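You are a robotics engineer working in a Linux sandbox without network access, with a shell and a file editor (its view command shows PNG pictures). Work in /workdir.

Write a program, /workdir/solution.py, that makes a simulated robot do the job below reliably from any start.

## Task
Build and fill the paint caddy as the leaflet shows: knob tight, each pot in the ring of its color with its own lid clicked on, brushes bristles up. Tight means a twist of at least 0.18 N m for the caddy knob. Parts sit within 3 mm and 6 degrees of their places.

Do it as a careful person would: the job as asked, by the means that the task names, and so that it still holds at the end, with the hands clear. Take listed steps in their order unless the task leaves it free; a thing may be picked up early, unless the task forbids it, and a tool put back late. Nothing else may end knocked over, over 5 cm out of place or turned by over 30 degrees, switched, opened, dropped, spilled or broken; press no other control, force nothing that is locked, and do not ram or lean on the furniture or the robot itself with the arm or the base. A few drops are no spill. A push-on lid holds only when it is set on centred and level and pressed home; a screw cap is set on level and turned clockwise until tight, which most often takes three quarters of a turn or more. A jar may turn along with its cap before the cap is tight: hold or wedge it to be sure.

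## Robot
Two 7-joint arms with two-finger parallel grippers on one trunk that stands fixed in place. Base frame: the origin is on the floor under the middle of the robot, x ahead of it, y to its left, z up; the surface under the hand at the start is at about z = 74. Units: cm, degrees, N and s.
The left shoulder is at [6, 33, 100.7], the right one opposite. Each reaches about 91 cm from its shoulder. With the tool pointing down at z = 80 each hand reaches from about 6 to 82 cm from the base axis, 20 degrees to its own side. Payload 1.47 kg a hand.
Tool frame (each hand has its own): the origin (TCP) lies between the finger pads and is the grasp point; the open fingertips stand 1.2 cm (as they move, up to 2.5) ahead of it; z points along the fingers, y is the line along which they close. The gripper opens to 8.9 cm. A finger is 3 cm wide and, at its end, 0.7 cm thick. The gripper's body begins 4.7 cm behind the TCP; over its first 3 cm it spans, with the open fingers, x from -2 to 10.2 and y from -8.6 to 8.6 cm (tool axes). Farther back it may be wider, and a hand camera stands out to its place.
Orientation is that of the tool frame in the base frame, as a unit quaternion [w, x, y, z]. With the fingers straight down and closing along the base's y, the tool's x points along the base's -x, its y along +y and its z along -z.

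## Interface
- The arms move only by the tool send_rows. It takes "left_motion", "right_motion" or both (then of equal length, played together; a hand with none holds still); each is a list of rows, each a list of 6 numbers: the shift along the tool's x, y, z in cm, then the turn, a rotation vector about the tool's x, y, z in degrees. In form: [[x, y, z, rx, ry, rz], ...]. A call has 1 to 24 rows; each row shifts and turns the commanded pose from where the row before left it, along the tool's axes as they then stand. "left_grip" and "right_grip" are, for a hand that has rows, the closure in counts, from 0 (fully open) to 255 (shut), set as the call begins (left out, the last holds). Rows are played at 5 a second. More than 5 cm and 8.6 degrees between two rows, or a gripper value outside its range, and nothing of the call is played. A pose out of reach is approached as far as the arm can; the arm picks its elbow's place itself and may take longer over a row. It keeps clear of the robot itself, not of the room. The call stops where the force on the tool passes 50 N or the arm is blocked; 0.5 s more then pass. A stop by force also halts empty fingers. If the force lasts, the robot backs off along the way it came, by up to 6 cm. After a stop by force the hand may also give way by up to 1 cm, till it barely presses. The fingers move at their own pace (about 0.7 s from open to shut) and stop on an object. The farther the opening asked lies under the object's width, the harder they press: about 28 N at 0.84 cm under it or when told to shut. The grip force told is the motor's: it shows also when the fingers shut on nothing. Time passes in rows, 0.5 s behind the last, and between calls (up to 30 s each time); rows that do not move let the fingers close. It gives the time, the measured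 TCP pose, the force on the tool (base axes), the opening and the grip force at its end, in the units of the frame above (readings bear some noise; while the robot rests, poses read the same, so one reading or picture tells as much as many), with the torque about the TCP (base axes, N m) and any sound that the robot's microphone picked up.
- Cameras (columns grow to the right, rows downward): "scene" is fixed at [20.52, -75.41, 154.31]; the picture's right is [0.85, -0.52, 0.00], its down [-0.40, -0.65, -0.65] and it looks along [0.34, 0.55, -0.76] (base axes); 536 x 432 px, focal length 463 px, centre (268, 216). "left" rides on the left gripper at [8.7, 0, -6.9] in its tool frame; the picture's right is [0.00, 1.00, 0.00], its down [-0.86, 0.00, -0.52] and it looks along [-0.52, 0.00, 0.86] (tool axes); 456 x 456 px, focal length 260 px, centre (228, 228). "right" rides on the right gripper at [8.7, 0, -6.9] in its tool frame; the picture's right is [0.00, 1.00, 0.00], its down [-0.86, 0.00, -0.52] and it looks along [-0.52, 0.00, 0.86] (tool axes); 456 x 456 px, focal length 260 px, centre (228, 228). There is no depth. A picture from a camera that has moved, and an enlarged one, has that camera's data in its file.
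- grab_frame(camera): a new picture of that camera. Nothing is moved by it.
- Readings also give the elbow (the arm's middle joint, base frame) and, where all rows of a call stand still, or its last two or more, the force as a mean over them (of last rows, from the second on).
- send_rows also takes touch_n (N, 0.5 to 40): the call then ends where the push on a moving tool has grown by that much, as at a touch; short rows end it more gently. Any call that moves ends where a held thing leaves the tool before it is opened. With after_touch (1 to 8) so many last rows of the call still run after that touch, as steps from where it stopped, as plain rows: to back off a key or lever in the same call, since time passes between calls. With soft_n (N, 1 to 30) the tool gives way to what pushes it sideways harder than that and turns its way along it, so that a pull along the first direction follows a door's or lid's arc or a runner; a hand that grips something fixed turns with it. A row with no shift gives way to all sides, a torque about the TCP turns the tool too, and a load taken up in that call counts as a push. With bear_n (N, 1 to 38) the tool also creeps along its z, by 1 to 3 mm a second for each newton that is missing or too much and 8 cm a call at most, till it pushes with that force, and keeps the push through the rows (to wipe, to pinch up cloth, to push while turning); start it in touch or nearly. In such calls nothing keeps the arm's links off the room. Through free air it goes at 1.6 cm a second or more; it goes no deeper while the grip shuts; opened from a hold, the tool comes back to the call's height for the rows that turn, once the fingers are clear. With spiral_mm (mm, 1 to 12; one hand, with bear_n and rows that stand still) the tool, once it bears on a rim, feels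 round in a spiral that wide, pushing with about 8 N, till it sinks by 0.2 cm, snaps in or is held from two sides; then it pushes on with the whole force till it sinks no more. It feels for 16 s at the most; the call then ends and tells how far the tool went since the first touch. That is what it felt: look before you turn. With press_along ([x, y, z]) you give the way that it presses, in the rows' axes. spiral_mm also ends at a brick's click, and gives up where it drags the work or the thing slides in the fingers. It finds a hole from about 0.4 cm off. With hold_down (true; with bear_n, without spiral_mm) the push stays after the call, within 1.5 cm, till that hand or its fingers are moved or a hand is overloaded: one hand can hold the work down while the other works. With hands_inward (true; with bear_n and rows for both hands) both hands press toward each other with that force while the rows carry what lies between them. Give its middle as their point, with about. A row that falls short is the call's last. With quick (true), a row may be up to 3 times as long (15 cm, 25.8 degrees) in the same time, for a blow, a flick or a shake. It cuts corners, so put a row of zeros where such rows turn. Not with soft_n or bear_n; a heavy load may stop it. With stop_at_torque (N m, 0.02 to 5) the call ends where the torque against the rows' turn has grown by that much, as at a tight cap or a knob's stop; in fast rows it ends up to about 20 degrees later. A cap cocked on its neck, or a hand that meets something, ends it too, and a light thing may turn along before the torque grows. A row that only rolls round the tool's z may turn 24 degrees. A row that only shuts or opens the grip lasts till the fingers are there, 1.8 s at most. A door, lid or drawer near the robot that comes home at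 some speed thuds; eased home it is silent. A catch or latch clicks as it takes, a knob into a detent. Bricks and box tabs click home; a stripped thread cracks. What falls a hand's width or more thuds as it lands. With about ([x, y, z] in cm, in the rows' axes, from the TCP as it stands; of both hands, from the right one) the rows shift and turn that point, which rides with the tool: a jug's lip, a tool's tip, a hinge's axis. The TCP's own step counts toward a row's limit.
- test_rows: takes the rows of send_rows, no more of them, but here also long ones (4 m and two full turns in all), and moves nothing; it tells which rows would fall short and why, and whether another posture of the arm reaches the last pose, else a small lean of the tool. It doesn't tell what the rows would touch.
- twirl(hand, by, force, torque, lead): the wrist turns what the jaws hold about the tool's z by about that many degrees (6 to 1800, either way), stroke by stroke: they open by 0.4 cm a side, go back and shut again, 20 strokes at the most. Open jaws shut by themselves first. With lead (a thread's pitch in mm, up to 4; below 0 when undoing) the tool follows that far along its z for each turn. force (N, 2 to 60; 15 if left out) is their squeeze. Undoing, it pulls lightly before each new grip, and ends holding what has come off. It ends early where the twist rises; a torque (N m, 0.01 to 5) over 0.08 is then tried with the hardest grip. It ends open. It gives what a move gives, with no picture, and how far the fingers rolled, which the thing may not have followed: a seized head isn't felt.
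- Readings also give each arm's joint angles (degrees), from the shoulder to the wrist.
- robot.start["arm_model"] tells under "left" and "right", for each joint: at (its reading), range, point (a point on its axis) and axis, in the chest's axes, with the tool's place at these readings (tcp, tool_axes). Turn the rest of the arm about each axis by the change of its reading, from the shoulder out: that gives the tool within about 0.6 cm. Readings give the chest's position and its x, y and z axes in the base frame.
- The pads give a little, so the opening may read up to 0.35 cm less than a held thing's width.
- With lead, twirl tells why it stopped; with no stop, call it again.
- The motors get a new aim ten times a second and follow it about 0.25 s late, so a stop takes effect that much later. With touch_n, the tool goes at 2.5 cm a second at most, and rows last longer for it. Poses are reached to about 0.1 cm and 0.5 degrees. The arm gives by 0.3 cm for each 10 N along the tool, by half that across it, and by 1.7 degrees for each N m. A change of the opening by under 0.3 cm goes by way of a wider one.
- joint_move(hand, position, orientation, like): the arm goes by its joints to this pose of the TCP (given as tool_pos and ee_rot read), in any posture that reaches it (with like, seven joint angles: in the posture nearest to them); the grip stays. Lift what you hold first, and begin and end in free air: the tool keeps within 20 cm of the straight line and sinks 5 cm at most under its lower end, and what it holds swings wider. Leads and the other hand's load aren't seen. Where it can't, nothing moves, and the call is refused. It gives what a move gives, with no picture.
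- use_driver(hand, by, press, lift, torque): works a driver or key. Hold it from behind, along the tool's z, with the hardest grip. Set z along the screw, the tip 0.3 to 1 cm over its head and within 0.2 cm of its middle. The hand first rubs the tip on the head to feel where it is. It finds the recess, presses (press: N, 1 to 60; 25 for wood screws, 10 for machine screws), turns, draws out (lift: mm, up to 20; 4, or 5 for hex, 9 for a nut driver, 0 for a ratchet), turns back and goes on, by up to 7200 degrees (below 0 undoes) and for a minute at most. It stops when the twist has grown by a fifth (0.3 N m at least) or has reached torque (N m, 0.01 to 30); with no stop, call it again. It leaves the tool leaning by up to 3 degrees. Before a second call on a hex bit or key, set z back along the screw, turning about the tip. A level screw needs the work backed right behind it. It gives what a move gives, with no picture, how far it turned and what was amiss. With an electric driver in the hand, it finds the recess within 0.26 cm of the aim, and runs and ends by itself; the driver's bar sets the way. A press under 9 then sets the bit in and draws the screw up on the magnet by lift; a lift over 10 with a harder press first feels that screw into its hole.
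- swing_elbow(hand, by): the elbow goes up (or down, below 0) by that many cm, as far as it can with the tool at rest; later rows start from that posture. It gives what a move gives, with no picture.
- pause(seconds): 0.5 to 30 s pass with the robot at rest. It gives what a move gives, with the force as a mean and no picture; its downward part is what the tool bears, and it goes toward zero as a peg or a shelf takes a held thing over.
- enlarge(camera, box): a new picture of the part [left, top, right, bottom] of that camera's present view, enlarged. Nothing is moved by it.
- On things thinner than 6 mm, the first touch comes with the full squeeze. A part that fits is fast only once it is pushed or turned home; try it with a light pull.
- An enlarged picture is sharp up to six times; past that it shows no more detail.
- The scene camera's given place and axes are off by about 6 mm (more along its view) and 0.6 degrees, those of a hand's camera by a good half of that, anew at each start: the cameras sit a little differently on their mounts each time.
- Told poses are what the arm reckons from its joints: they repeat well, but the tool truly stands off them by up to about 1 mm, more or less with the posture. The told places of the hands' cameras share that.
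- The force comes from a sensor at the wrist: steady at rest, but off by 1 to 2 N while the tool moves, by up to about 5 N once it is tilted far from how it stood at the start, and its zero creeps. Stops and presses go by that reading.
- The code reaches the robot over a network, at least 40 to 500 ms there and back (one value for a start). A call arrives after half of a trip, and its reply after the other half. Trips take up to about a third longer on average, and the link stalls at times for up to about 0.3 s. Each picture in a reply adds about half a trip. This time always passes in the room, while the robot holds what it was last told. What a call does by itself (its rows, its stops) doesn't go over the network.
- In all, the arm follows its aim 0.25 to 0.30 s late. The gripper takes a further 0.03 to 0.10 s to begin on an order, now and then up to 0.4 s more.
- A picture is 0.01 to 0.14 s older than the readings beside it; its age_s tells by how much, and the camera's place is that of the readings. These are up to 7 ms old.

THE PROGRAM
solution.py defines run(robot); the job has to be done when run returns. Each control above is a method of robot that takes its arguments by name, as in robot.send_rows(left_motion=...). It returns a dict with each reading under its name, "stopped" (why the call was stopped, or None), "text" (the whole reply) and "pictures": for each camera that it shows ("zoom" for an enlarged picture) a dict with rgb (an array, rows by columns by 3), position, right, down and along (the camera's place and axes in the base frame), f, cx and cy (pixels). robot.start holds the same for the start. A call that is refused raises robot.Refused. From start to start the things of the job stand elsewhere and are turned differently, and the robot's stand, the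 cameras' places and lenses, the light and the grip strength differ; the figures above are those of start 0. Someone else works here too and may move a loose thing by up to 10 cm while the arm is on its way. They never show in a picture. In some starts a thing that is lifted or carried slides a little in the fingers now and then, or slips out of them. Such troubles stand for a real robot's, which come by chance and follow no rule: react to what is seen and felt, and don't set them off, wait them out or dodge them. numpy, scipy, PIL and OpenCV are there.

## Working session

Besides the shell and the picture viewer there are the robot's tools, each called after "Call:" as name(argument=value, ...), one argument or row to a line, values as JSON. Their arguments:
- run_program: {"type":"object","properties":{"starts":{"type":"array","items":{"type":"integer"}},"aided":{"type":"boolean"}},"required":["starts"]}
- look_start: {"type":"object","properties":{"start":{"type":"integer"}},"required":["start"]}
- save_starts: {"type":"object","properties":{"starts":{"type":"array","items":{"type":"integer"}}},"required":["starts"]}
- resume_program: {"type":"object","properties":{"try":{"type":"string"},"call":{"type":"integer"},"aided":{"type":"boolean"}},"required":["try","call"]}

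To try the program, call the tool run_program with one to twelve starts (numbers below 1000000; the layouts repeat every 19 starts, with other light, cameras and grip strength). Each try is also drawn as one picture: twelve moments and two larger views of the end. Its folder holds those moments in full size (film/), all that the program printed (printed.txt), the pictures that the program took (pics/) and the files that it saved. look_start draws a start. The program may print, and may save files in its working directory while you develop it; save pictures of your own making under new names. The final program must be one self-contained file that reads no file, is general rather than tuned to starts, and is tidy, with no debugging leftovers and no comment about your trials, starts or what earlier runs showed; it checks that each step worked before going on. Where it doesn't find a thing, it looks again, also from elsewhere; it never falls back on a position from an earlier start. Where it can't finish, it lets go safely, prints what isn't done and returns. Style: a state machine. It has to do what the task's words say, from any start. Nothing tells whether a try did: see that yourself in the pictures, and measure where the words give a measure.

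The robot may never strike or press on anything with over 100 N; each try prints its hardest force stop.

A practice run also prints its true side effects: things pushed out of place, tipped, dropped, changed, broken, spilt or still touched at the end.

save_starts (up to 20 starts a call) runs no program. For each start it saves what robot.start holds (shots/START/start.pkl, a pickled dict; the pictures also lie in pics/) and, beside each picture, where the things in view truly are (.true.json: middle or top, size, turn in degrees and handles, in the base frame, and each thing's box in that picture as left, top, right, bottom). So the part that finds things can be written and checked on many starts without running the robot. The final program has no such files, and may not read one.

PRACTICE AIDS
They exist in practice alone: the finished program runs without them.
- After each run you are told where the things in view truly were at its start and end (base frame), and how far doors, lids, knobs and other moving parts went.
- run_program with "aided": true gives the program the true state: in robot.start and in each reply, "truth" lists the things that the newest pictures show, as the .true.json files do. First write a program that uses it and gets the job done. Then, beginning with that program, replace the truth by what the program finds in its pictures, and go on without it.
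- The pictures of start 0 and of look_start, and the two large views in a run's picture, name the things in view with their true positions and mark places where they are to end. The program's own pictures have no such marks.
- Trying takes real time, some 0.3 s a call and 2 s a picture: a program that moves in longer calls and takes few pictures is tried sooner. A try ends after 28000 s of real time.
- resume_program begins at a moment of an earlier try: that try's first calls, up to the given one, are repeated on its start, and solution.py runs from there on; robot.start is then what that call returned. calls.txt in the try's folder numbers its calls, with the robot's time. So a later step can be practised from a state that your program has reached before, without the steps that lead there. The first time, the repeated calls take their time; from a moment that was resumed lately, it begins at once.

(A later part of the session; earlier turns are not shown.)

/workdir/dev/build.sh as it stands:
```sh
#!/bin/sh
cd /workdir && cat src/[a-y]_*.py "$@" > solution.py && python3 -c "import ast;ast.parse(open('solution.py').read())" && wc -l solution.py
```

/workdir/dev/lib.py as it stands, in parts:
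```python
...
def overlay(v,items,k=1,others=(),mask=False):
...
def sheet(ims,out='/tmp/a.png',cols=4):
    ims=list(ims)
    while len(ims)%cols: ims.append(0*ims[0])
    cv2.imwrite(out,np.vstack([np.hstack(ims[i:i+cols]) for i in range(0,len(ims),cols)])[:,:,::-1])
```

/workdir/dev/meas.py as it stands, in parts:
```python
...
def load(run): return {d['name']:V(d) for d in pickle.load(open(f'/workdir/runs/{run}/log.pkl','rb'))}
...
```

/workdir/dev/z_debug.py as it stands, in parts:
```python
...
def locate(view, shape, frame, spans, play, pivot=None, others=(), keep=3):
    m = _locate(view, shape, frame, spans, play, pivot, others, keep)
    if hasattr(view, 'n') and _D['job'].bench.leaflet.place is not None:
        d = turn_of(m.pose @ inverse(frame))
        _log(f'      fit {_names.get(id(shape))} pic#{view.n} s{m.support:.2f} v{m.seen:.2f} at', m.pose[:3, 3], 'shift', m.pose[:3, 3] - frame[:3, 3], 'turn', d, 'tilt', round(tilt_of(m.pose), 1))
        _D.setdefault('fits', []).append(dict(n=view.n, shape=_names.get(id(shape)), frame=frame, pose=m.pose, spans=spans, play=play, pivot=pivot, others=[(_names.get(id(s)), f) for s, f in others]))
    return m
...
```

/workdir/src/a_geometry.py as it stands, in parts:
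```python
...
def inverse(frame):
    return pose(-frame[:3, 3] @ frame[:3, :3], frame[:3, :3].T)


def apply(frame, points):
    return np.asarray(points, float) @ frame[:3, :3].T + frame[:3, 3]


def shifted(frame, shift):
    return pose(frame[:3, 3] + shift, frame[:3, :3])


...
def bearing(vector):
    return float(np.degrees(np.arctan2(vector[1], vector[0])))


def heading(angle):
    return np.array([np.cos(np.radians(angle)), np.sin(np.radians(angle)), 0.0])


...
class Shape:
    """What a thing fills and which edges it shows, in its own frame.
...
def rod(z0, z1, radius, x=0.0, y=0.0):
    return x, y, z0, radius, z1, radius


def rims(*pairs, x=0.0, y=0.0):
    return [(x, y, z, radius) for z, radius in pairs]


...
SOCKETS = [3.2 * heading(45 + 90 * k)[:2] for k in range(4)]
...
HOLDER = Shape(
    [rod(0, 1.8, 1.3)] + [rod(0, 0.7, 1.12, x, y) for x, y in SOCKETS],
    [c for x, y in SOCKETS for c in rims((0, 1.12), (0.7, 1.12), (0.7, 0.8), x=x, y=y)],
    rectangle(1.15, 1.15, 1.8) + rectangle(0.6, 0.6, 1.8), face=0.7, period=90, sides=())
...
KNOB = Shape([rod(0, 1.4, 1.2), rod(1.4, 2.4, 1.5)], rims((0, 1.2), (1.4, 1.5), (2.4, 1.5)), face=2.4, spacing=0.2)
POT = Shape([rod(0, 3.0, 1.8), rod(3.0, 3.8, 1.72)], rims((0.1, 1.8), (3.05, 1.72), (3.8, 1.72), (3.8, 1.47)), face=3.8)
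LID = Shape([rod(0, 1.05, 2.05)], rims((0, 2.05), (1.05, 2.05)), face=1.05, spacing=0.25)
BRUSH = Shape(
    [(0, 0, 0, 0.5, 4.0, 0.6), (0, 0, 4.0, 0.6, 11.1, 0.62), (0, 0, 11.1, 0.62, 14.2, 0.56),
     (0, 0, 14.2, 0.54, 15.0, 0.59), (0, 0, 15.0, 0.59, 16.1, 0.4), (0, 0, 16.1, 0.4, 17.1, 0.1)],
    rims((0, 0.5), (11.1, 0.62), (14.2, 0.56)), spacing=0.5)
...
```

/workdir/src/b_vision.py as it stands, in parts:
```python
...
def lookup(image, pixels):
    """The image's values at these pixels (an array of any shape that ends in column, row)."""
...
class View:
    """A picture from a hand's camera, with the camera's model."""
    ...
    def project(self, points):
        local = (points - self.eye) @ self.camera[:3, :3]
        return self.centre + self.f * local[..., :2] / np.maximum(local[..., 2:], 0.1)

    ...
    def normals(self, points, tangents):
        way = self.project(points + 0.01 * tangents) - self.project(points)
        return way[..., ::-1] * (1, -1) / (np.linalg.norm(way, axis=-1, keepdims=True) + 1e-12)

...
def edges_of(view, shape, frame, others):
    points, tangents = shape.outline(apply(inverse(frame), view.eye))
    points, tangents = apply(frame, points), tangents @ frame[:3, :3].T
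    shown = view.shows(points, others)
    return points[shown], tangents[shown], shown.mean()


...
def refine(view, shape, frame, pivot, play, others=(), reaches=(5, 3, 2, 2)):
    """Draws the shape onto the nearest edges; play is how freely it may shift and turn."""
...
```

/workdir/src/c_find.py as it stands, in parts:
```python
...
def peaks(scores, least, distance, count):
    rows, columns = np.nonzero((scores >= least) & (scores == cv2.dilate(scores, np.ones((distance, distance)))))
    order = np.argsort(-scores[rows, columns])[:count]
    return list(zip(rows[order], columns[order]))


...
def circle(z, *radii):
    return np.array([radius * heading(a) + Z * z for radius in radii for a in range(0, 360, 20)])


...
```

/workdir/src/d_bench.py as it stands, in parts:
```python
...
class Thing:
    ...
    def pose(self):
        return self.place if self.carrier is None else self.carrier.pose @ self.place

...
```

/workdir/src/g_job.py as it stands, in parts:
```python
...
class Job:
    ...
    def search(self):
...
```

View /workdir/runs/015_start21/film.png

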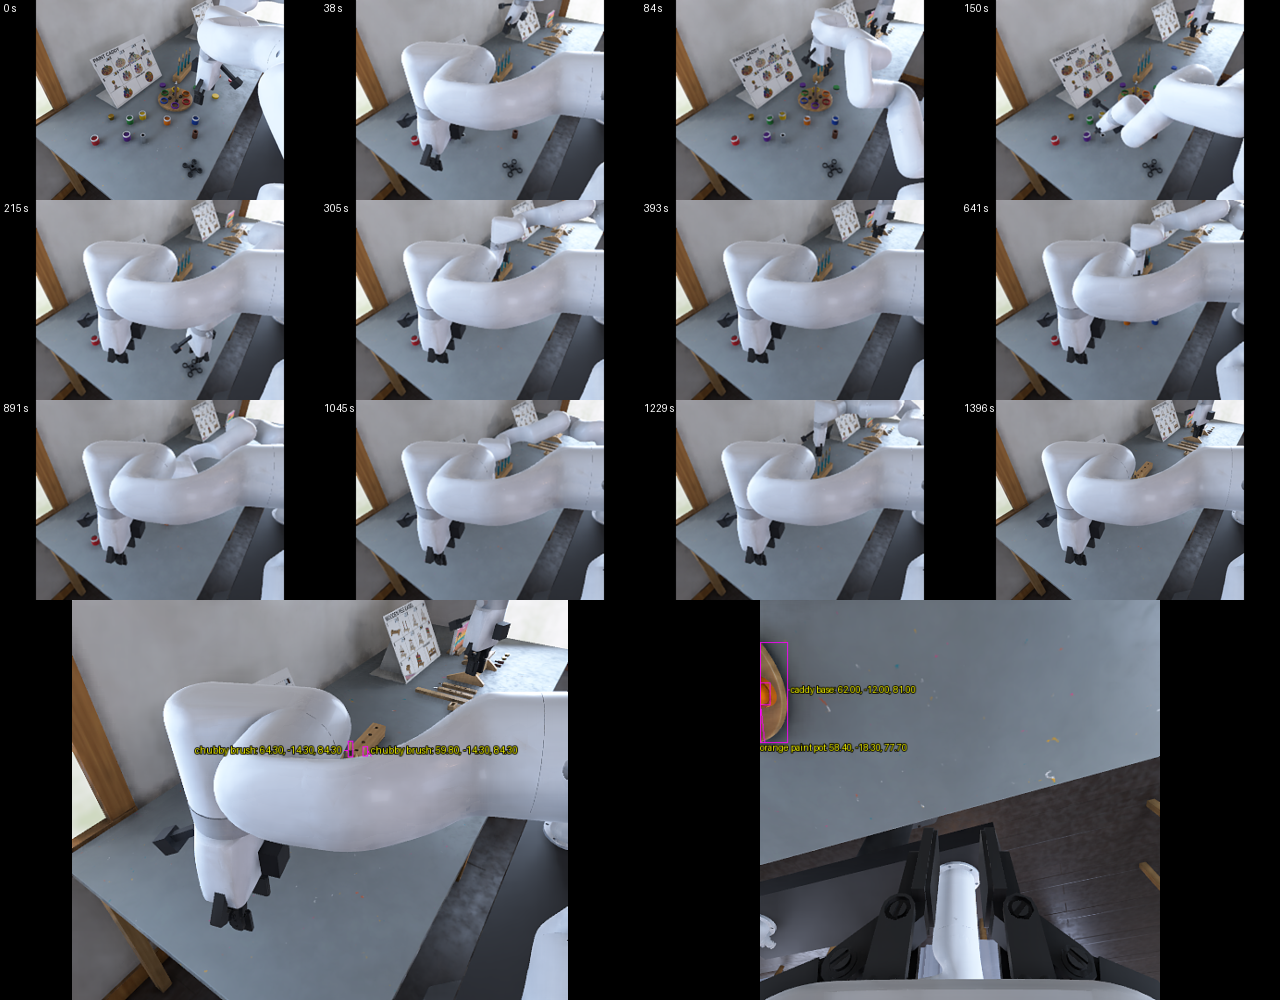

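```bash
cd /workdir && cat >> dev/lib.py <<'EOF'
class Run:
    def __init__(s,name):
        s.name=name; s.d=pickle.load(open(f'/workdir/runs/{name}/log.pkl','rb'))
    def view(s,n):
        f=glob.glob(f'/workdir/runs/{s.name}/pics/{n:03d}_*.png')[0]; m=s.d['views'][n]; t=m['told']
        pic=dict(rgb=cv2.imread(f)[:,:,::-1],f=m['f'],cx=m['centre'][0]+.5,cy=m['centre'][1]+.5,position=t[:3,3],right=t[:3,0],down=t[:3,1],along=t[:3,2])
        return View(pic,m['opening'],m['mount'])
    def fits(s,n): return [f for f in s.d['fits'] if f['n']==n]
    def show(s,n,k=1):
        v=s.view(n); im=overlay(v,[(globals()[f['shape']],f['pose']) for f in s.fits(n)[-1:]],k,[(globals()[a],b) for f in s.fits(n)[-1:] for a,b in f['others']])
        cv2.putText(im,str(n),(4,14),0,.5,(255,255,0),1); return im
EOF
cat > /tmp/v.py <<'EOF'
exec(open('/workdir/dev/lib.py').read())
r=Run(sys.argv[1]); ims=[r.show(int(n)) for n in sys.argv[2:]]
sheet(ims,cols=min(len(ims),3))
EOF
cp /tmp/v.py dev/v.py; python3 /tmp/v.py 015_start21 120 123 128 139 147 174; python3 - <<'EOF'
import pickle
d=pickle.load(open('/workdir/runs/015_start25/log.pkl','rb'))
print([t['centre'][:2] for t in d['truth']['caddy base']][:60])
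EOF
sed -n 50,70p runs/015_start25/calls.txt
```

```text
[[60.2, -11.1], [60.2, -11.1], [60.2, -11.1], [60.2, -11.1], [60.2, -11.1], [60.2, -11.1], [60.2, -11.1], [60.2, -11.1], [60.2, -11.1], [60.2, -11.1], [60.2, -11.1], [60.2, -11.1], [60.2, -11.1], [60.2, -11.1], [60.2, -11.1], [60.2, -11.1], [60.2, -11.1], [60.2, -11.1], [60.2, -11.1], [60.2, -11.1], [60.2, -11.1], [60.2, -11.1], [60.2, -11.1], [60.2, -11.1], [60.2, -11.1], [60.2, -11.1], [60.2, -11.1], [60.2, -11.1], [60.2, -11.1], [60.2, -11.1], [60.2, -11.1], [60.2, -11.1], [60.2, -11.1], [60.2, -11.1], [60.2, -11.1], [60.2, -11.1], [60.2, -11.1], [60.2, -11.1], [60.2, -11.1], [60.2, -11.1], [60.2, -11.1], [60.2, -11.1], [60.2, -11.1], [60.2, -11.1], [60.2, -11.1], [60.2, -11.1], [60.2, -11.1], [60.2, -11.1], [60.2, -11.1], [60.2, -11.1], [60.2, -11.1], [60.2, -11.1], [60.2, -11.1], [60.2, -11.1], [60.2, -11.1], [60.2, -11.1], [60.2, -11.1], [64.3, -6.1], [64.3, -6.1], [64.3, -6.1]]
50 88.7 s enlarge
51 94.1 s send_rows
52 94.9 s send_rows
53 95.0 s enlarge
54 100.4 s send_rows
55 101.2 s send_rows
56 101.2 s enlarge
57 101.6 s enlarge
58 118.2 s send_rows
59 119.8 s send_rows
60 119.8 s grab_frame
61 121.3 s send_rows
62 121.5 s enlarge
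63 122.7 s send_rows
64 124.7 s send_rows
65 125.8 s send_rows
66 130.9 s send_rows
67 130.9 s enlarge
68 131.1 s enlarge
69 131.2 s grab_frame
70 132.4 s send_rowsTraceback (most recent call last):
  File "/tmp/v.py", line 2, in <module>
    r=Run(sys.argv[1]); ims=[r.show(int(n)) for n in sys.argv[2:]]
                             ~~~~~~^^^^^^^^
  File "<string>", line 48, in show
  File "<string>", line 43, in view
IndexError: list index out of range
```

View /tmp/a.png

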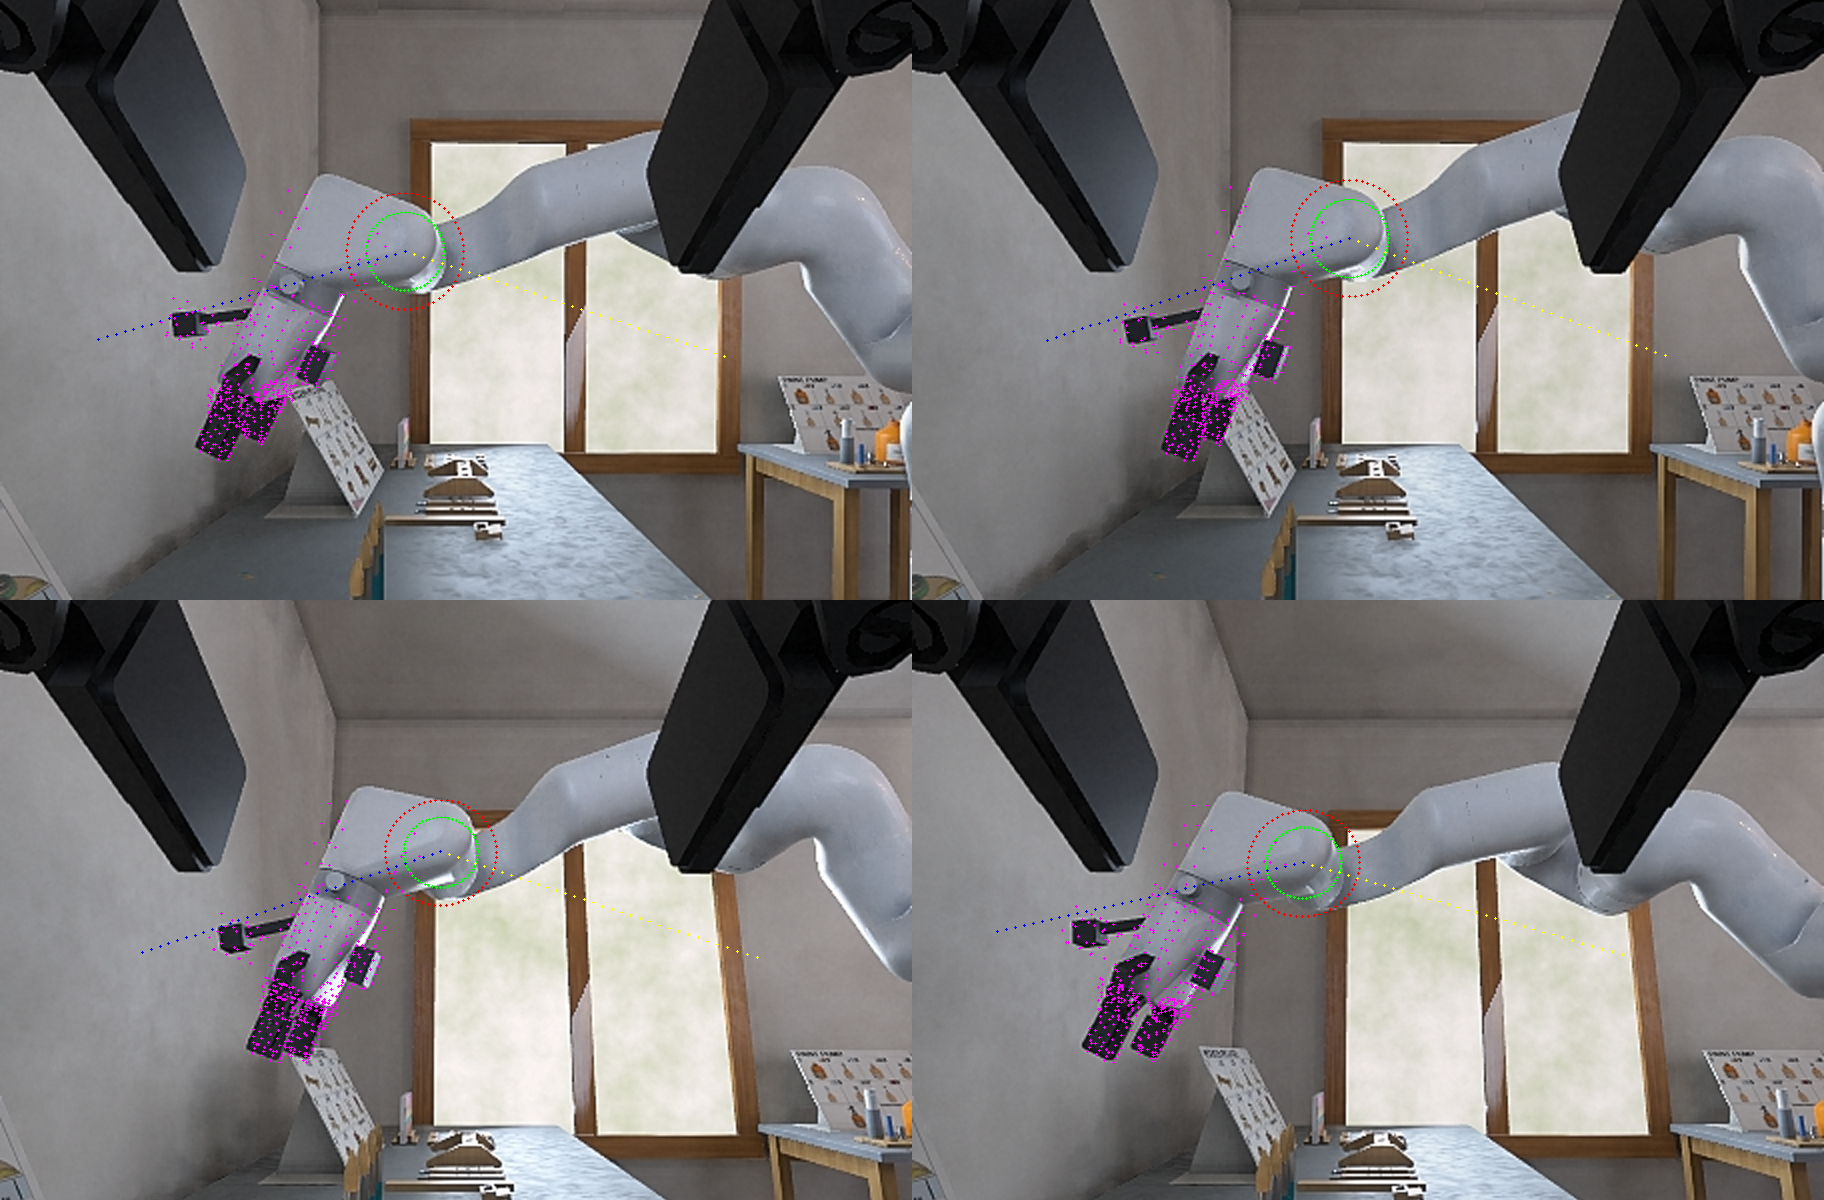

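```bash
cd /workdir && ls runs/015_start21/pics | head -30 | xargs; ls runs/015_start21/pics | wc -l; ls runs/015_start21/pics | tail -8 | xargs; ls runs/015_start21/pics | grep -E '^1[0-9][0-9].*png' | xargs; du -sh runs; df -h /workdir | tail -1
```

```text
000_left.json 000_left.png 000_right.json 000_right.png 000_scene.json 000_scene.png 008_left.json 008_left.png 009_zoom.json 009_zoom.png 010_zoom.json 010_zoom.png 013_left.json 013_left.png 014_zoom.json 014_zoom.png 015_zoom.json 015_zoom.png 018_left.json 018_left.png 019_zoom.json 019_zoom.png 020_zoom.json 020_zoom.png 024_right.json 024_right.png 025_zoom.json 025_zoom.png 026_zoom.json 026_zoom.png
438
644_zoom.json 644_zoom.png 645_zoom.json 645_zoom.png 651_zoom.json 651_zoom.png 652_zoom.json 652_zoom.png
102_zoom.png 104_zoom.png 115_right.png 117_zoom.png 124_zoom.png 125_zoom.png 127_zoom.png 128_zoom.png 135_zoom.png 136_zoom.png 139_right.png 141_zoom.png 148_zoom.png 149_zoom.png 151_zoom.png 152_zoom.png 156_zoom.png 157_zoom.png 160_zoom.png 161_zoom.png 165_zoom.png 166_zoom.png 168_zoom.png 169_zoom.png 174_zoom.png 175_zoom.png 177_zoom.png 178_zoom.png 183_scene.png 186_scene.png 190_right.png 194_right.png 196_zoom.png
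853M	runs
/dev/vda        252G  2.3G   79G   3% /
```

```bash
cd /workdir && python3 - <<'EOF'
s=open('dev/lib.py').read()
s=s.replace("""f=glob.glob(f'/workdir/runs/{s.name}/pics/{n:03d}_*.png')[0]; m=""","""f=s.files[sorted(s.d['views']).index(n)]; m=""")
s=s.replace("""log.pkl','rb'))
    def view""","""log.pkl','rb'))
        s.files=sorted((f for f in glob.glob(f'/workdir/runs/{name}/pics/*.png') if 'scene' not in f and '/000_' not in f),key=lambda f:int(os.path.basename(f).split('_')[0]))
        assert len(s.files)==len(s.d['views']),(len(s.files),len(s.d['views']))
    def view""")
open('dev/lib.py','w').write(s)
EOF
python3 /tmp/v.py 015_start21 120 123 128 139 147 174
```

```text
(no output)
```

View /tmp/a.png

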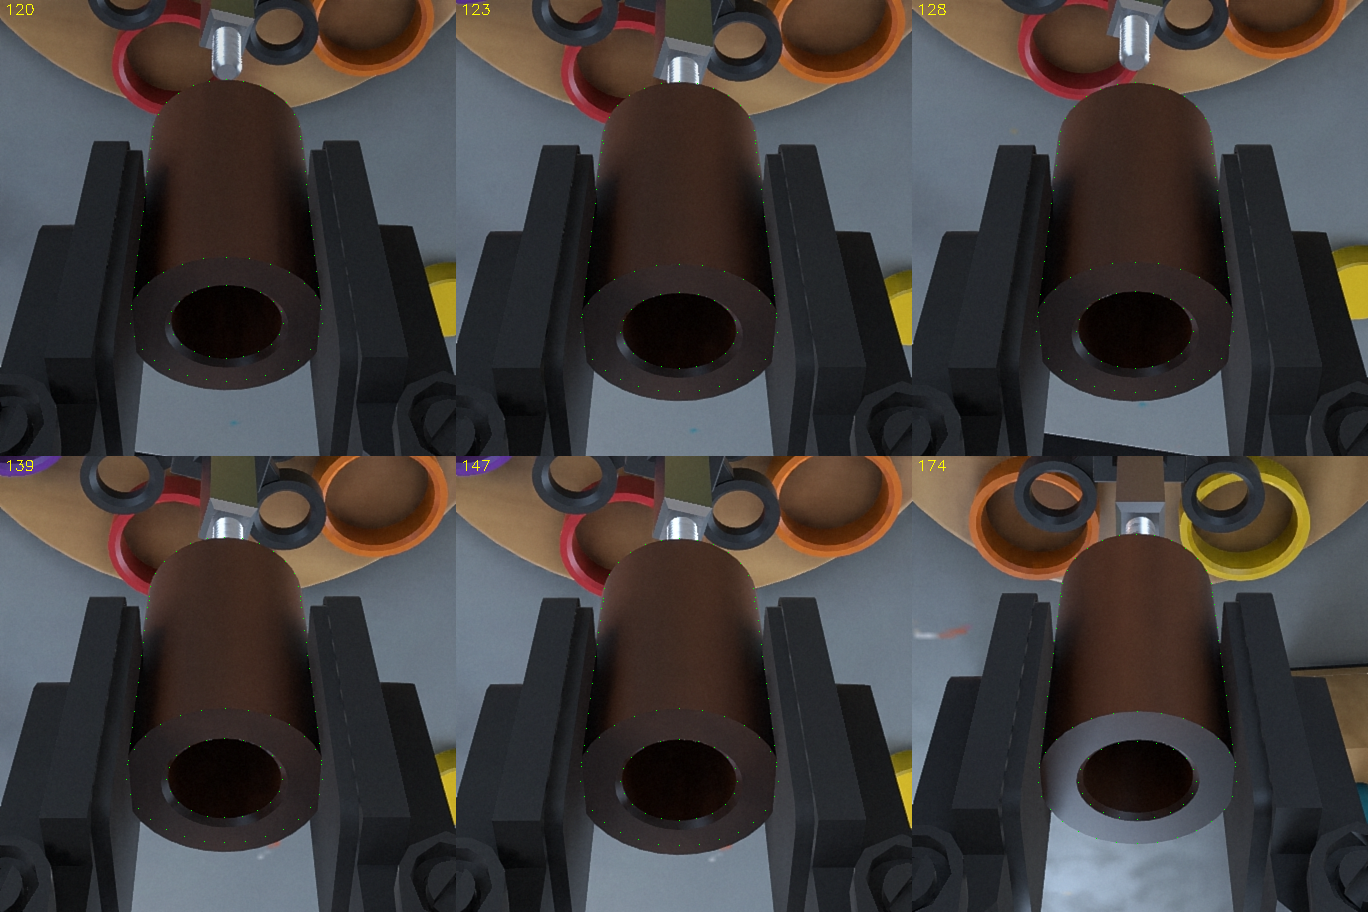

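```bash
cd /workdir && cat > /tmp/v2.py <<'EOF'
exec(open('/workdir/dev/lib.py').read())
r=Run(sys.argv[1]); ims=[]
for name in sys.argv[2:]:
    f=[f for f in r.d['fits'] if f['shape']==name and f['spans'][1]==0 and f['spans'][4]>0][1]
    v=r.view(f['n']); im=cv2.resize(v.rgb,None,fx=1.4,fy=1.4,interpolation=cv2.INTER_CUBIC)
    im=(255*(im/255.)**.6).astype(np.uint8)
    P,_,_=edges_of(v,globals()[name],f['pose'],[])
    for u in (v.project(P)+.5)*1.4-.5: cv2.circle(im,(int(round(u[0])),int(round(u[1]))),1,(0,255,0),-1)
    ims.append(im)
sheet(ims,cols=3)
EOF
python3 /tmp/v2.py 015_start19 SPACER HOLDER KNOB POT LID BRUSH
```

```text
(no output)
```

View /tmp/a.png

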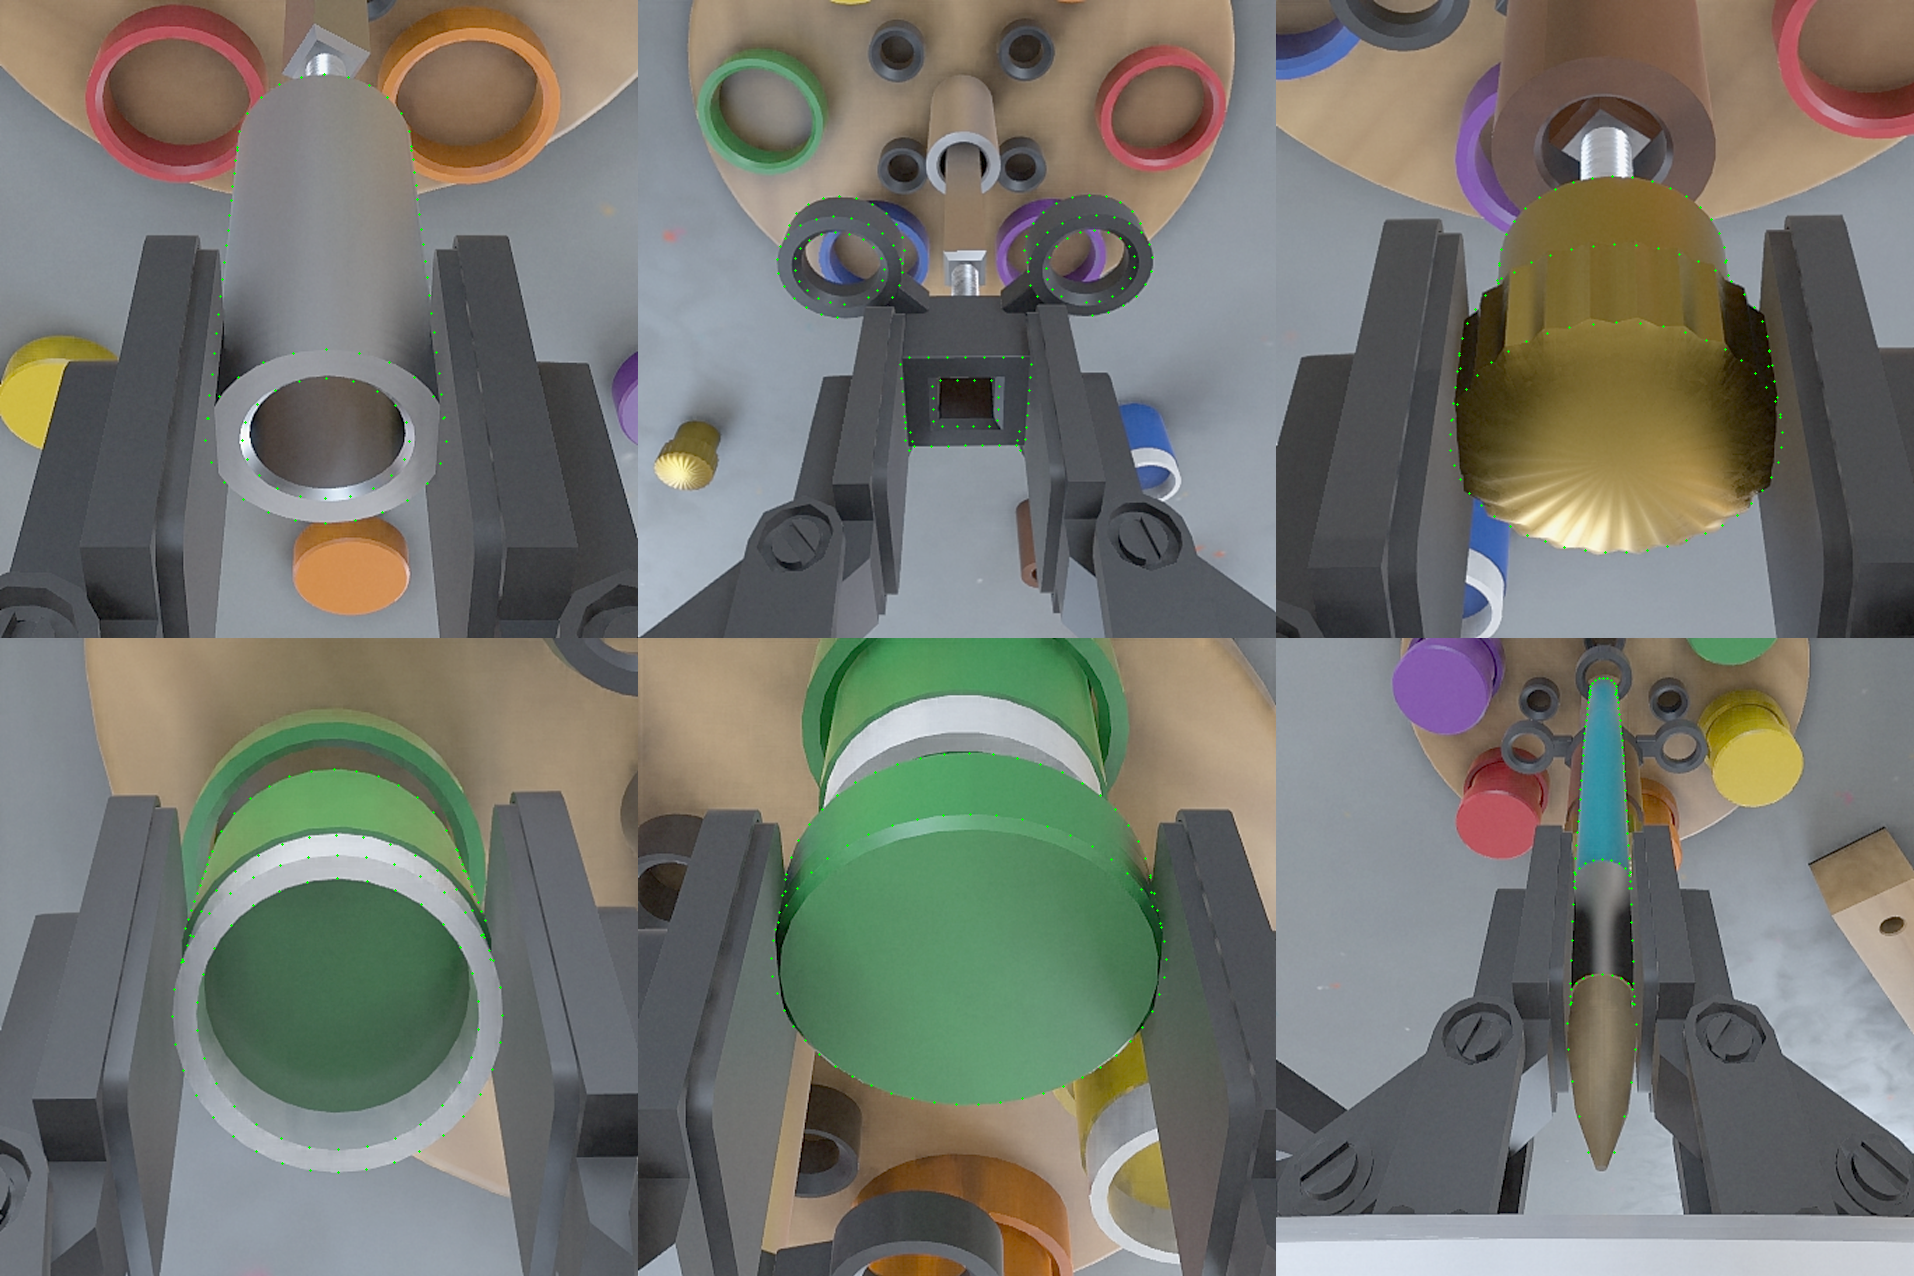

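```bash
cd /workdir && cat > /tmp/m5.py <<'EOF'
exec(open('/workdir/dev/lib.py').read())
runs=[Run(n) for n in ('015_start19','015_start21','015_start25','015_start27','013_start4')]
def tube2(R,h): return Shape([rod(0,h,R)],rims((0,R),(h,R),(h,.85)),face=h,spacing=.15)
M={'SPACER':tube2(1.15,5.2),'GRIP':tube2(1.35,4.0),'LID':LID,'POT':POT,'KNOB':KNOB,'HOLDER':HOLDER}
ims=[]
for name,sh in M.items():
    zs=np.r_[np.arange(-.3,.4,.02),np.arange(sh.height-1.3,sh.height+.3,.02)] if name!='HOLDER' else np.arange(-.3,1.1,.02)
    R=sh.radius if name!='HOLDER' else 1.12
    rs=np.arange(R-.7,R+.2,.015); acc=np.zeros((len(zs),len(rs))); cnt=0; log=[]
    for r in runs:
        fs=[f for f in r.d['fits'] if f['shape']==name and (f['spans'][0]==.8 or f['spans'][1]==0)][:9]
        for f in fs:
            v=r.view(f['n']); oth=[(globals()[a],b) for a,b in f['others']]
            m=locate(v,sh,f['frame'],f['spans'],f['play'],f['pivot'],oth)
            log.append(round(m.support,2))
            A=np.array([heading(a) for a in range(0,360,6)])
            for c in (SOCKETS if name=='HOLDER' else [(0,0)]):
                P=np.array([*c,0])+rs[None,:,None,None]*A+zs[:,None,None,None]*Z
                P=apply(m.pose,P); T=np.broadcast_to(np.cross(Z,A)@m.pose[:3,:3].T,P.shape)
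                g=[cv2.Sobel(v.soft,cv2.CV_32F,*o,scale=1/8) for o in((1,0),(0,1))]
                N=v.normals(P,T); px=v.project(P)
                s=np.linalg.norm(lookup(g[0],px)*N[...,:1]+lookup(g[1],px)*N[...,1:],axis=-1)
                acc+=(s/(s+3*v.floor)).mean(2); cnt+=1
    acc/=cnt
    pk=peaks(acc.astype(np.float32),.1,7,8)
    print(name,np.mean(log).round(2),[(round(zs[i],2),round(rs[j],2),round(acc[i,j],2)) for i,j in pk].__repr__().replace('np.float64',''))
    im=cv2.resize((255*(acc-acc.min())/np.ptp(acc)).astype(np.uint8)[::-1],(240,460),interpolation=cv2.INTER_CUBIC); ims.append(np.dstack([im]*3))
sheet(ims,cols=6)
EOF
python3 /tmp/m5.py
```

```text
SPACER 0.8 [((5.12), (0.75), (0.81)), ((5.2), (0.84), (0.67)), ((5.2), (1.16), (0.6)), ((4.92), (0.95), (0.34)), ((0.0), (1.16), (0.32)), ((5.38), (0.98), (0.32)), ((5.48), (0.86), (0.32)), ((5.02), (1.04), (0.31))]
GRIP 0.82 [((3.92), (0.76), (0.77)), ((4.02), (0.83), (0.57)), ((4.0), (1.36), (0.57)), ((0.0), (1.36), (0.42)), ((4.28), (1.0), (0.29)), ((3.24), (1.34), (0.26)), ((3.44), (1.36), (0.26)), ((3.06), (1.34), (0.25))]
LID 0.89 [((1.15), (1.95), (0.64)), ((1.05), (2.04), (0.63)), ((0.01), (2.05), (0.39)), ((0.0), (2.05), (0.39)), ((0.34), (1.62), (0.16)), ((0.04), (1.44), (0.15)), ((0.05), (1.44), (0.15))]
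POT 0.89 [((3.8), (1.47), (0.73)), ((3.8), (1.71), (0.61)), ((2.86), (1.65), (0.48)), ((3.02), (1.73), (0.47)), ((3.04), (1.47), (0.41)), ((0.16), (1.82), (0.41)), ((3.94), (1.56), (0.41)), ((3.66), (1.61), (0.3))]
KNOB 0.64 [((2.4), (1.51), (0.5)), ((0.0), (1.21), (0.38)), ((1.42), (1.52), (0.35)), ((2.06), (1.52), (0.34)), ((0.24), (1.57), (0.25)), ((0.38), (1.46), (0.25)), ((0.04), (1.6), (0.24)), ((-0.14), (1.63), (0.24))]
HOLDER 0.7 [((0.7), (1.13), (0.4)), ((0.56), (0.71), (0.39)), ((0.26), (0.68), (0.35)), ((-0.02), (1.11), (0.35)), ((-0.22), (1.04), (0.33)), ((0.74), (0.86), (0.32)), ((0.42), (1.31), (0.28)), ((1.0), (0.89), (0.26))]
```

```bash
cd /workdir && cat > dev/stat.py <<'EOF'
import re,sys,numpy as np
for run in sys.argv[1:]:
    L=open(f'/workdir/runs/{run}/log.txt').read().split('\n'); state=''; print('==',run); plans=[]; last=None
    for l in L:
        m=re.match(r'\s*([\d.]+) ([A-Z_]+) ?(.*)',l)
        if m and m[2]!='TROUBLE':
            if m[2]=='ALIGN' and state.startswith('INSERT'): print(m[1],'JAM',m[3])
            if m[2] in('SEARCH','PRESS','FIND_BASE','LOOK_FOR'): print(m[1],m[2],m[3])
            if m[2]=='CHOOSE' and state.startswith('APPROACH'): print(m[1],'REPLAN',m[3])
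            state=m[2]+' '+m[3]
        t=l[:6]
        num=lambda s:np.array([float(x) for x in s.split()])
        if 'TROUBLE' in l: print(l[:110])
        if ' truth ' in l: print(l[:200])
        if 'Traceback' in l or 'Error' in l or 'REFUSED' in l: print(l[:200])
        m=re.search(r'hold: .*change \[(.*?)\] turn \[(.*?)\]',l)
        if m and (np.linalg.norm(num(m[1]))>.17 or np.linalg.norm(num(m[2]))>1.5): print(t,'SLIDE',state,num(m[1]),num(m[2]))
        m=re.search(r'plan (.*) (left|right) cost ([\d.]+) lean (-?\d+).* (base|table)',l)
        if m and (float(m[3])>5.5 or m[5]=='table'): print(t,'plan',m.groups())
        m=re.search(r'fit (\w+) pic#(\d+) s([\d.]+) v([\d.]+) .*shift \[(.*?)\] turn \[(.*?)\] tilt ([\d.]+)',l)
        if m and not state.startswith('CALIB'):
            sh,tu=num(m[5]),num(m[6])
            if float(m[3])<.6 or state.startswith(('CHECK','INSPECT')) and (np.linalg.norm(sh)>.2 or np.linalg.norm(tu)>2) or m[1]=='BASE' and (np.linalg.norm(sh)>.35 or abs(tu[2])>.6): print(t,state,'fit',m[1],m[2],m[3],m[4],sh,tu)
        if 'twirl' in l: print(t,'twirl',re.sub(r'F \[.*J \[.*?\]','',l[l.index(' p ['):])[:150])
        m=re.search(r"heard: ([^']*)",l)
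        if m and m[1]!='snap': print(t,state,'heard',m[1])
        m=re.search(r'J \[(.*?)\]',l)
        if m and abs(int(m[1].split(',')[2]))>45 and last!=state: print(t,state,'J',m[1]); last=state
    print('snaps',sum('heard: snap' in l for l in L),'swings',sum(' swing ' in l for l in L),'joint moves',sum(' joint ' in l for l in L))
EOF
python3 dev/stat.py 015_start19 015_start21 015_start27
```

```text
== 015_start19
 130.7 SLIDE ALIGN grey spacer [-0.22  0.    0.44] [ 0.  0. -0.]
 132.2 SLIDE ALIGN grey spacer [ 0.27 -0.03 -0.53] [ 0.  0. -0.]
 300.8 twirl  p [60.51, -6.3, 90.5]   ['fingers rolled: 1070.0', 'strokes: 7']
 360.4 twirl  p [60.43, -6.26, 90.43]   ['fingers rolled: 900.0', 'strokes: 6']
 392.9 twirl  p [60.52, -6.33, 90.34]  the twist at the wrist rose to the torque asked for ['fingers rolled: 184.0', 'strokes: 4']
 395.1 CHECK gold knob fit KNOB 144 0.67 1.00 [ 0.1  -0.1   0.15] [ 0.61  0.02 -0.  ]
 808.1 CHECK teal brush fit BRUSH 418 0.92 0.74 [-0.01  0.16  0.33] [0.15 0.26 0.  ]
 827.7 SLIDE ALIGN teal brush [ 0.02  0.01 -0.25] [-0.04 -0.11  0.  ]
 840.5 CHECK teal brush fit BRUSH 440 0.94 0.75 [ 0.2  -0.07  0.3 ] [ 0.08 -0.13 -0.  ]
 861.3 SLIDE ALIGN teal brush [-0.1   0.02 -0.31] [-0.12 -1.58 -0.  ]
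 872.7 CHECK teal brush fit BRUSH 461 0.88 0.55 [ 0.17 -0.07  0.33] [0.2  0.01 0.  ]
 891.3 SLIDE ALIGN teal brush [-0.16 -0.04  0.1 ] [ 0.2  -0.59 -0.  ]
 892.8 SLIDE ALIGN teal brush [-0.04 -0.04 -0.2 ] [ 0.15 -0.88  0.  ]
 904.5 CHECK teal brush fit BRUSH 481 0.84 0.56 [ 0.1  -0.05  0.26] [-0.24  0.13  0.  ]
snaps 6 swings 10 joint moves 2
== 015_start21
   7.0 SURVEY  J 68, -21, -50, 111, -16, 83, -159
 172.2 SLIDE ALIGN grey spacer [-0.25  0.    0.34] [ 0.  0. -0.]
 197.4 APPROACH black brush holder J 41, -20, -46, 136, -18, 55, 11
 275.4 SLIDE ALIGN brown carrying grip [-0.16  0.02  0.28] [ 0.03  2.01 -0.  ]
288.1 JAM brown carrying grip
300.9 JAM brown carrying grip
 300.9 SLIDE ALIGN brown carrying grip [-0.09  0.   -0.03] [-0.   -2.56 -0.  ]
313.6 JAM brown carrying grip
 326.5 TROUBLE the brown carrying grip does not go into its place |  [0.0, -0.4, -0.8] | right_mean force: [-0
 326.5   truth {'name': 'carrying grip', 'centre': [62.3, -11.8, 92.8], 'size': [2.7, 2.6, 4.0], 'yaw': 14.0, 'tilt': 3, 'foot_top_z': [90.7, 94.9]}
 334.5 TROUBLE the brown carrying grip has slipped out | -0.1, 0.0, -0.7] | right_mean force: [-0.05, -0.16, -
 334.5   truth {'name': 'carrying grip', 'centre': [42.8, 9.5, 76.0], 'size': [2.7, 2.6, 4.0], 'yaw': 22.0, 'tilt': 0, 'foot_top_z': [74.0, 78.0]}
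 383.9 plan ('gold knob', 'left', '5.2', '22', 'table')
 404.1 GRASP gold knob fit KNOB 189 0.03 1.00 [-0.14 -0.56 -0.  ] [0. 0. 0.]
407.4 REPLAN gold knob
 407.4 plan ('gold knob', 'left', '7.8', '40', 'table')
 545.5 twirl  p [61.99, -11.94, 90.53]   ['fingers rolled: 1070.0', 'strokes: 7']
 605.6 twirl  p [61.97, -11.96, 90.38]   ['fingers rolled: 900.0', 'strokes: 6']
 640.8 twirl  p [61.99, -11.94, 90.28]  the twist at the wrist rose to the torque asked for ['fingers rolled: 227.0', 'strokes: 4']
 643.7 plan ('green pot', 'left', '6.0', '0', 'table')
 724.6 SLIDE ALIGN green pot [0.05 0.02 0.67] [ 0. -0. -0.]
 761.8 SLIDE ALIGN blue pot [0.36 0.   0.7 ] [-0. -0.  0.]
 764.8 SLIDE ALIGN blue pot [-0.27  0.    0.21] [-0. -0.  0.]
1166.2 SLIDE ALIGN orange lid [ 0.09  0.03 -0.16] [ 0.  0. -0.]
1245.0 SLIDE ALIGN teal brush [-0.17 -0.02 -0.  ] [ 0.2  -0.84  0.  ]
1262.7 CHECK teal brush fit BRUSH 536 0.92 0.73 [0.09 0.12 0.19] [0.08 0.06 0.  ]
1287.0 SLIDE ALIGN teal brush [ 0.09 -0.02 -0.17] [ 0.24 -0.26  0.  ]
1304.9 CHECK teal brush fit BRUSH 557 0.91 0.75 [ 0.13 -0.12  0.29] [ 0.16  0.03 -0.  ]
1329.4 SLIDE ALIGN teal brush [-0.29  0.02  0.04] [ 0.03 -1.4   0.  ]
1332.4 SLIDE ALIGN teal brush [ 0.01  0.   -0.17] [-0.02 -0.6  -0.  ]
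1347.0 CHECK teal brush fit BRUSH 578 0.90 0.54 [ 0.08 -0.06  0.26] [ 0.28  0.21 -0.  ]
1370.0 SLIDE ALIGN teal brush [-0.7  -0.05 -0.31] [ 0.27 -3.98  0.01]
1373.0 SLIDE ALIGN teal brush [0.45 0.   0.44] [ 0.05  3.48 -0.  ]
1388.1 CHECK teal brush fit BRUSH 598 0.88 0.53 [ 0.08 -0.05  0.29] [-0.4   0.34  0.  ]
snaps 6 swings 21 joint moves 3
== 015_start27
 296.9 twirl  p [62.02, 3.02, 90.96]   ['fingers rolled: 1070.0', 'strokes: 7']
 357.8 twirl  p [62.04, 2.96, 90.77]   ['fingers rolled: 900.0', 'strokes: 6']
 400.1 twirl  p [61.98, 3.02, 90.69]  the twist at the wrist rose to the torque asked for ['fingers rolled: 364.0', 'strokes: 5']
 553.3 GRASP red pot fit POT 250 0.06 1.00 [ 0.25 -0.18  0.  ] [0. 0. 0.]
555.4 REPLAN red pot
 652.6 plan ('blue lid', 'right', '6.3', '18', 'table')
 859.3 CHECK teal brush fit BRUSH 444 0.86 0.73 [0.18 0.08 0.29] [ 0.1  -0.03 -0.  ]
 878.5 SLIDE ALIGN teal brush [ 0.09 -0.04 -0.14] [ 0.26 -0.16  0.  ]
 891.2 CHECK teal brush fit BRUSH 465 0.86 0.72 [ 0.09 -0.16  0.39] [-0.08 -0.06  0.  ]
 910.3 SLIDE ALIGN teal brush [-0.23  0.03 -0.08] [-0.04 -1.33 -0.  ]
 923.2 CHECK teal brush fit BRUSH 486 0.88 0.56 [ 0.12 -0.07  0.44] [ 0.27  0.34 -0.  ]
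 941.1 SLIDE ALIGN teal brush [-0.1   0.02 -0.16] [-0.02 -1.09 -0.  ]
 954.0 CHECK teal brush fit BRUSH 506 0.82 0.56 [0.1  0.06 0.32] [-0.13  0.25 -0.  ]
snaps 6 swings 8 joint moves 2
```

```bash
cd /workdir && cat > /tmp/m6.py <<'EOF'
exec(open('/workdir/dev/lib.py').read())
runs=[Run(n) for n in ('015_start19','015_start21','015_start27')]
zs=np.arange(0,17.6,.05); rs=np.arange(.02,.8,.01); A=np.array([heading(a) for a in range(0,360,10)])
flank=np.zeros((len(zs),len(rs))); rim=0*flank; n=0
for r in runs:
    for f in [f for f in r.d['fits'] if f['shape']=='BRUSH' and f['spans'][0] in(.8,.2)]:
        v=r.view(f['n']); oth=[(globals()[a],b) for a,b in f['others']]
        fr=f['pose'].copy(); fr=shifted(fr,Z*((74.6 if f['spans'][0]==.8 else 75.8)-fr[2,3]))
        fr=refine(v,BRUSH,fr,fr@pose(Z*12),(.3,.3,0,1,1,0),oth,(8,5,3,2)).pose
        g=[cv2.Sobel(v.soft,cv2.CV_32F,*o,scale=1/8) for o in((1,0),(0,1))]
        def sc(P,T):
            P=apply(fr,P); T=np.broadcast_to(T@fr[:3,:3].T,P.shape); N=v.normals(P,T); px=v.project(P)
            s=np.linalg.norm(lookup(g[0],px)*N[...,:1]+lookup(g[1],px)*N[...,1:],axis=-1); return (s/(s+3*v.floor)).mean(2)
        e=apply(inverse(fr),v.eye); b=bearing(e); sw=np.degrees(np.arccos(.6/np.hypot(*e[:2])))
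        S=np.array([heading(b+sw),heading(b-sw)]); flank+=sc(rs[None,:,None,None]*S+zs[:,None,None,None]*Z,Z)
        S=np.array([heading(b+a) for a in range(-70,71,10)]); rim+=sc(rs[None,:,None,None]*S+zs[:,None,None,None]*Z,np.cross(Z,S)); n+=1
print([(round(float(z),1),round(float(rs[flank[i].argmax()]),2)) for i,z in enumerate(zs) if i%10==0])
print([(round(float(zs[i]),2),round(float(rs[j]),2),round(float(rim[i,j]/n),2)) for i,j in peaks((rim/n).astype(np.float32),.1,15,8)])
EOF
python3 /tmp/m6.py; grep -n twirl runs/015_start27/calls.txt; cat > /tmp/tail2.py <<'EOF'

def run(robot):
    for tq in (0.3, 0.36, 0.44, 0.55):
        r = robot.twirl(hand='left', by=90, torque=tq, lead=1.0)
        t = robot.grab_frame(camera='left')['truth']
        t = t['things'] if isinstance(t, dict) else t
        print(tq, r['stopped'], [l for l in r['text'].split('\n') if not l.startswith(('left', 'right', 'chest'))], [(x['name'], x['yaw'], x['foot_top_z']) for x in t if x['name'] in ('caddy base', 'caddy knob')])
EOF
grep twirl runs/015_start27/log.txt | cut -c1-40; dev/build.sh /tmp/tail2.py
```

```text
[(0.0, 0.5), (0.5, 0.53), (1.0, 0.54), (1.5, 0.55), (2.0, 0.55), (2.5, 0.57), (3.0, 0.68), (3.5, 0.74), (4.0, 0.77), (4.5, 0.62), (5.0, 0.62), (5.5, 0.63), (6.0, 0.63), (6.5, 0.62), (7.0, 0.62), (7.5, 0.62), (8.0, 0.61), (8.5, 0.62), (9.0, 0.62), (9.5, 0.62), (10.0, 0.62), (10.5, 0.63), (11.0, 0.63), (11.5, 0.62), (12.0, 0.62), (12.5, 0.63), (13.0, 0.61), (13.5, 0.58), (14.0, 0.56), (14.5, 0.56), (15.0, 0.59), (15.5, 0.55), (16.0, 0.46), (16.5, 0.37), (17.0, 0.13), (17.5, 0.74)]
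[(14.15, 0.54, 0.64), (11.1, 0.62, 0.63), (4.1, 0.79, 0.5), (17.15, 0.02, 0.43), (2.0, 0.06, 0.42), (5.6, 0.71, 0.37), (7.9, 0.67, 0.3), (13.35, 0.65, 0.26)]
139:139 296.9 s twirl
140:140 357.8 s twirl
141:141 400.1 s twirl
 296.9    #139 twirl l 0 {'by': 1080, 't
 357.8    #140 twirl l 0 {'by': 1080, 't
 400.1    #141 twirl l 0 {'by': 1080, 't
1532 solution.py
```

```bash
cd /workdir && tail -9 solution.py | cut -c1-160 && ls runs | tail -6
```

```text
def run(robot):
    Job(robot).run()

def run(robot):
    for tq in (0.3, 0.36, 0.44, 0.55):
        r = robot.twirl(hand='left', by=90, torque=tq, lead=1.0)
        t = robot.grab_frame(camera='left')['truth']
        t = t['things'] if isinstance(t, dict) else t
        print(tq, r['stopped'], [l for l in r['text'].split('\n') if not l.startswith(('left', 'right', 'chest'))], [(x['name'], x['yaw'], x['foot_top_z']) for 
013_start4
014_start12
015_start19
015_start21
015_start25
015_start27
```

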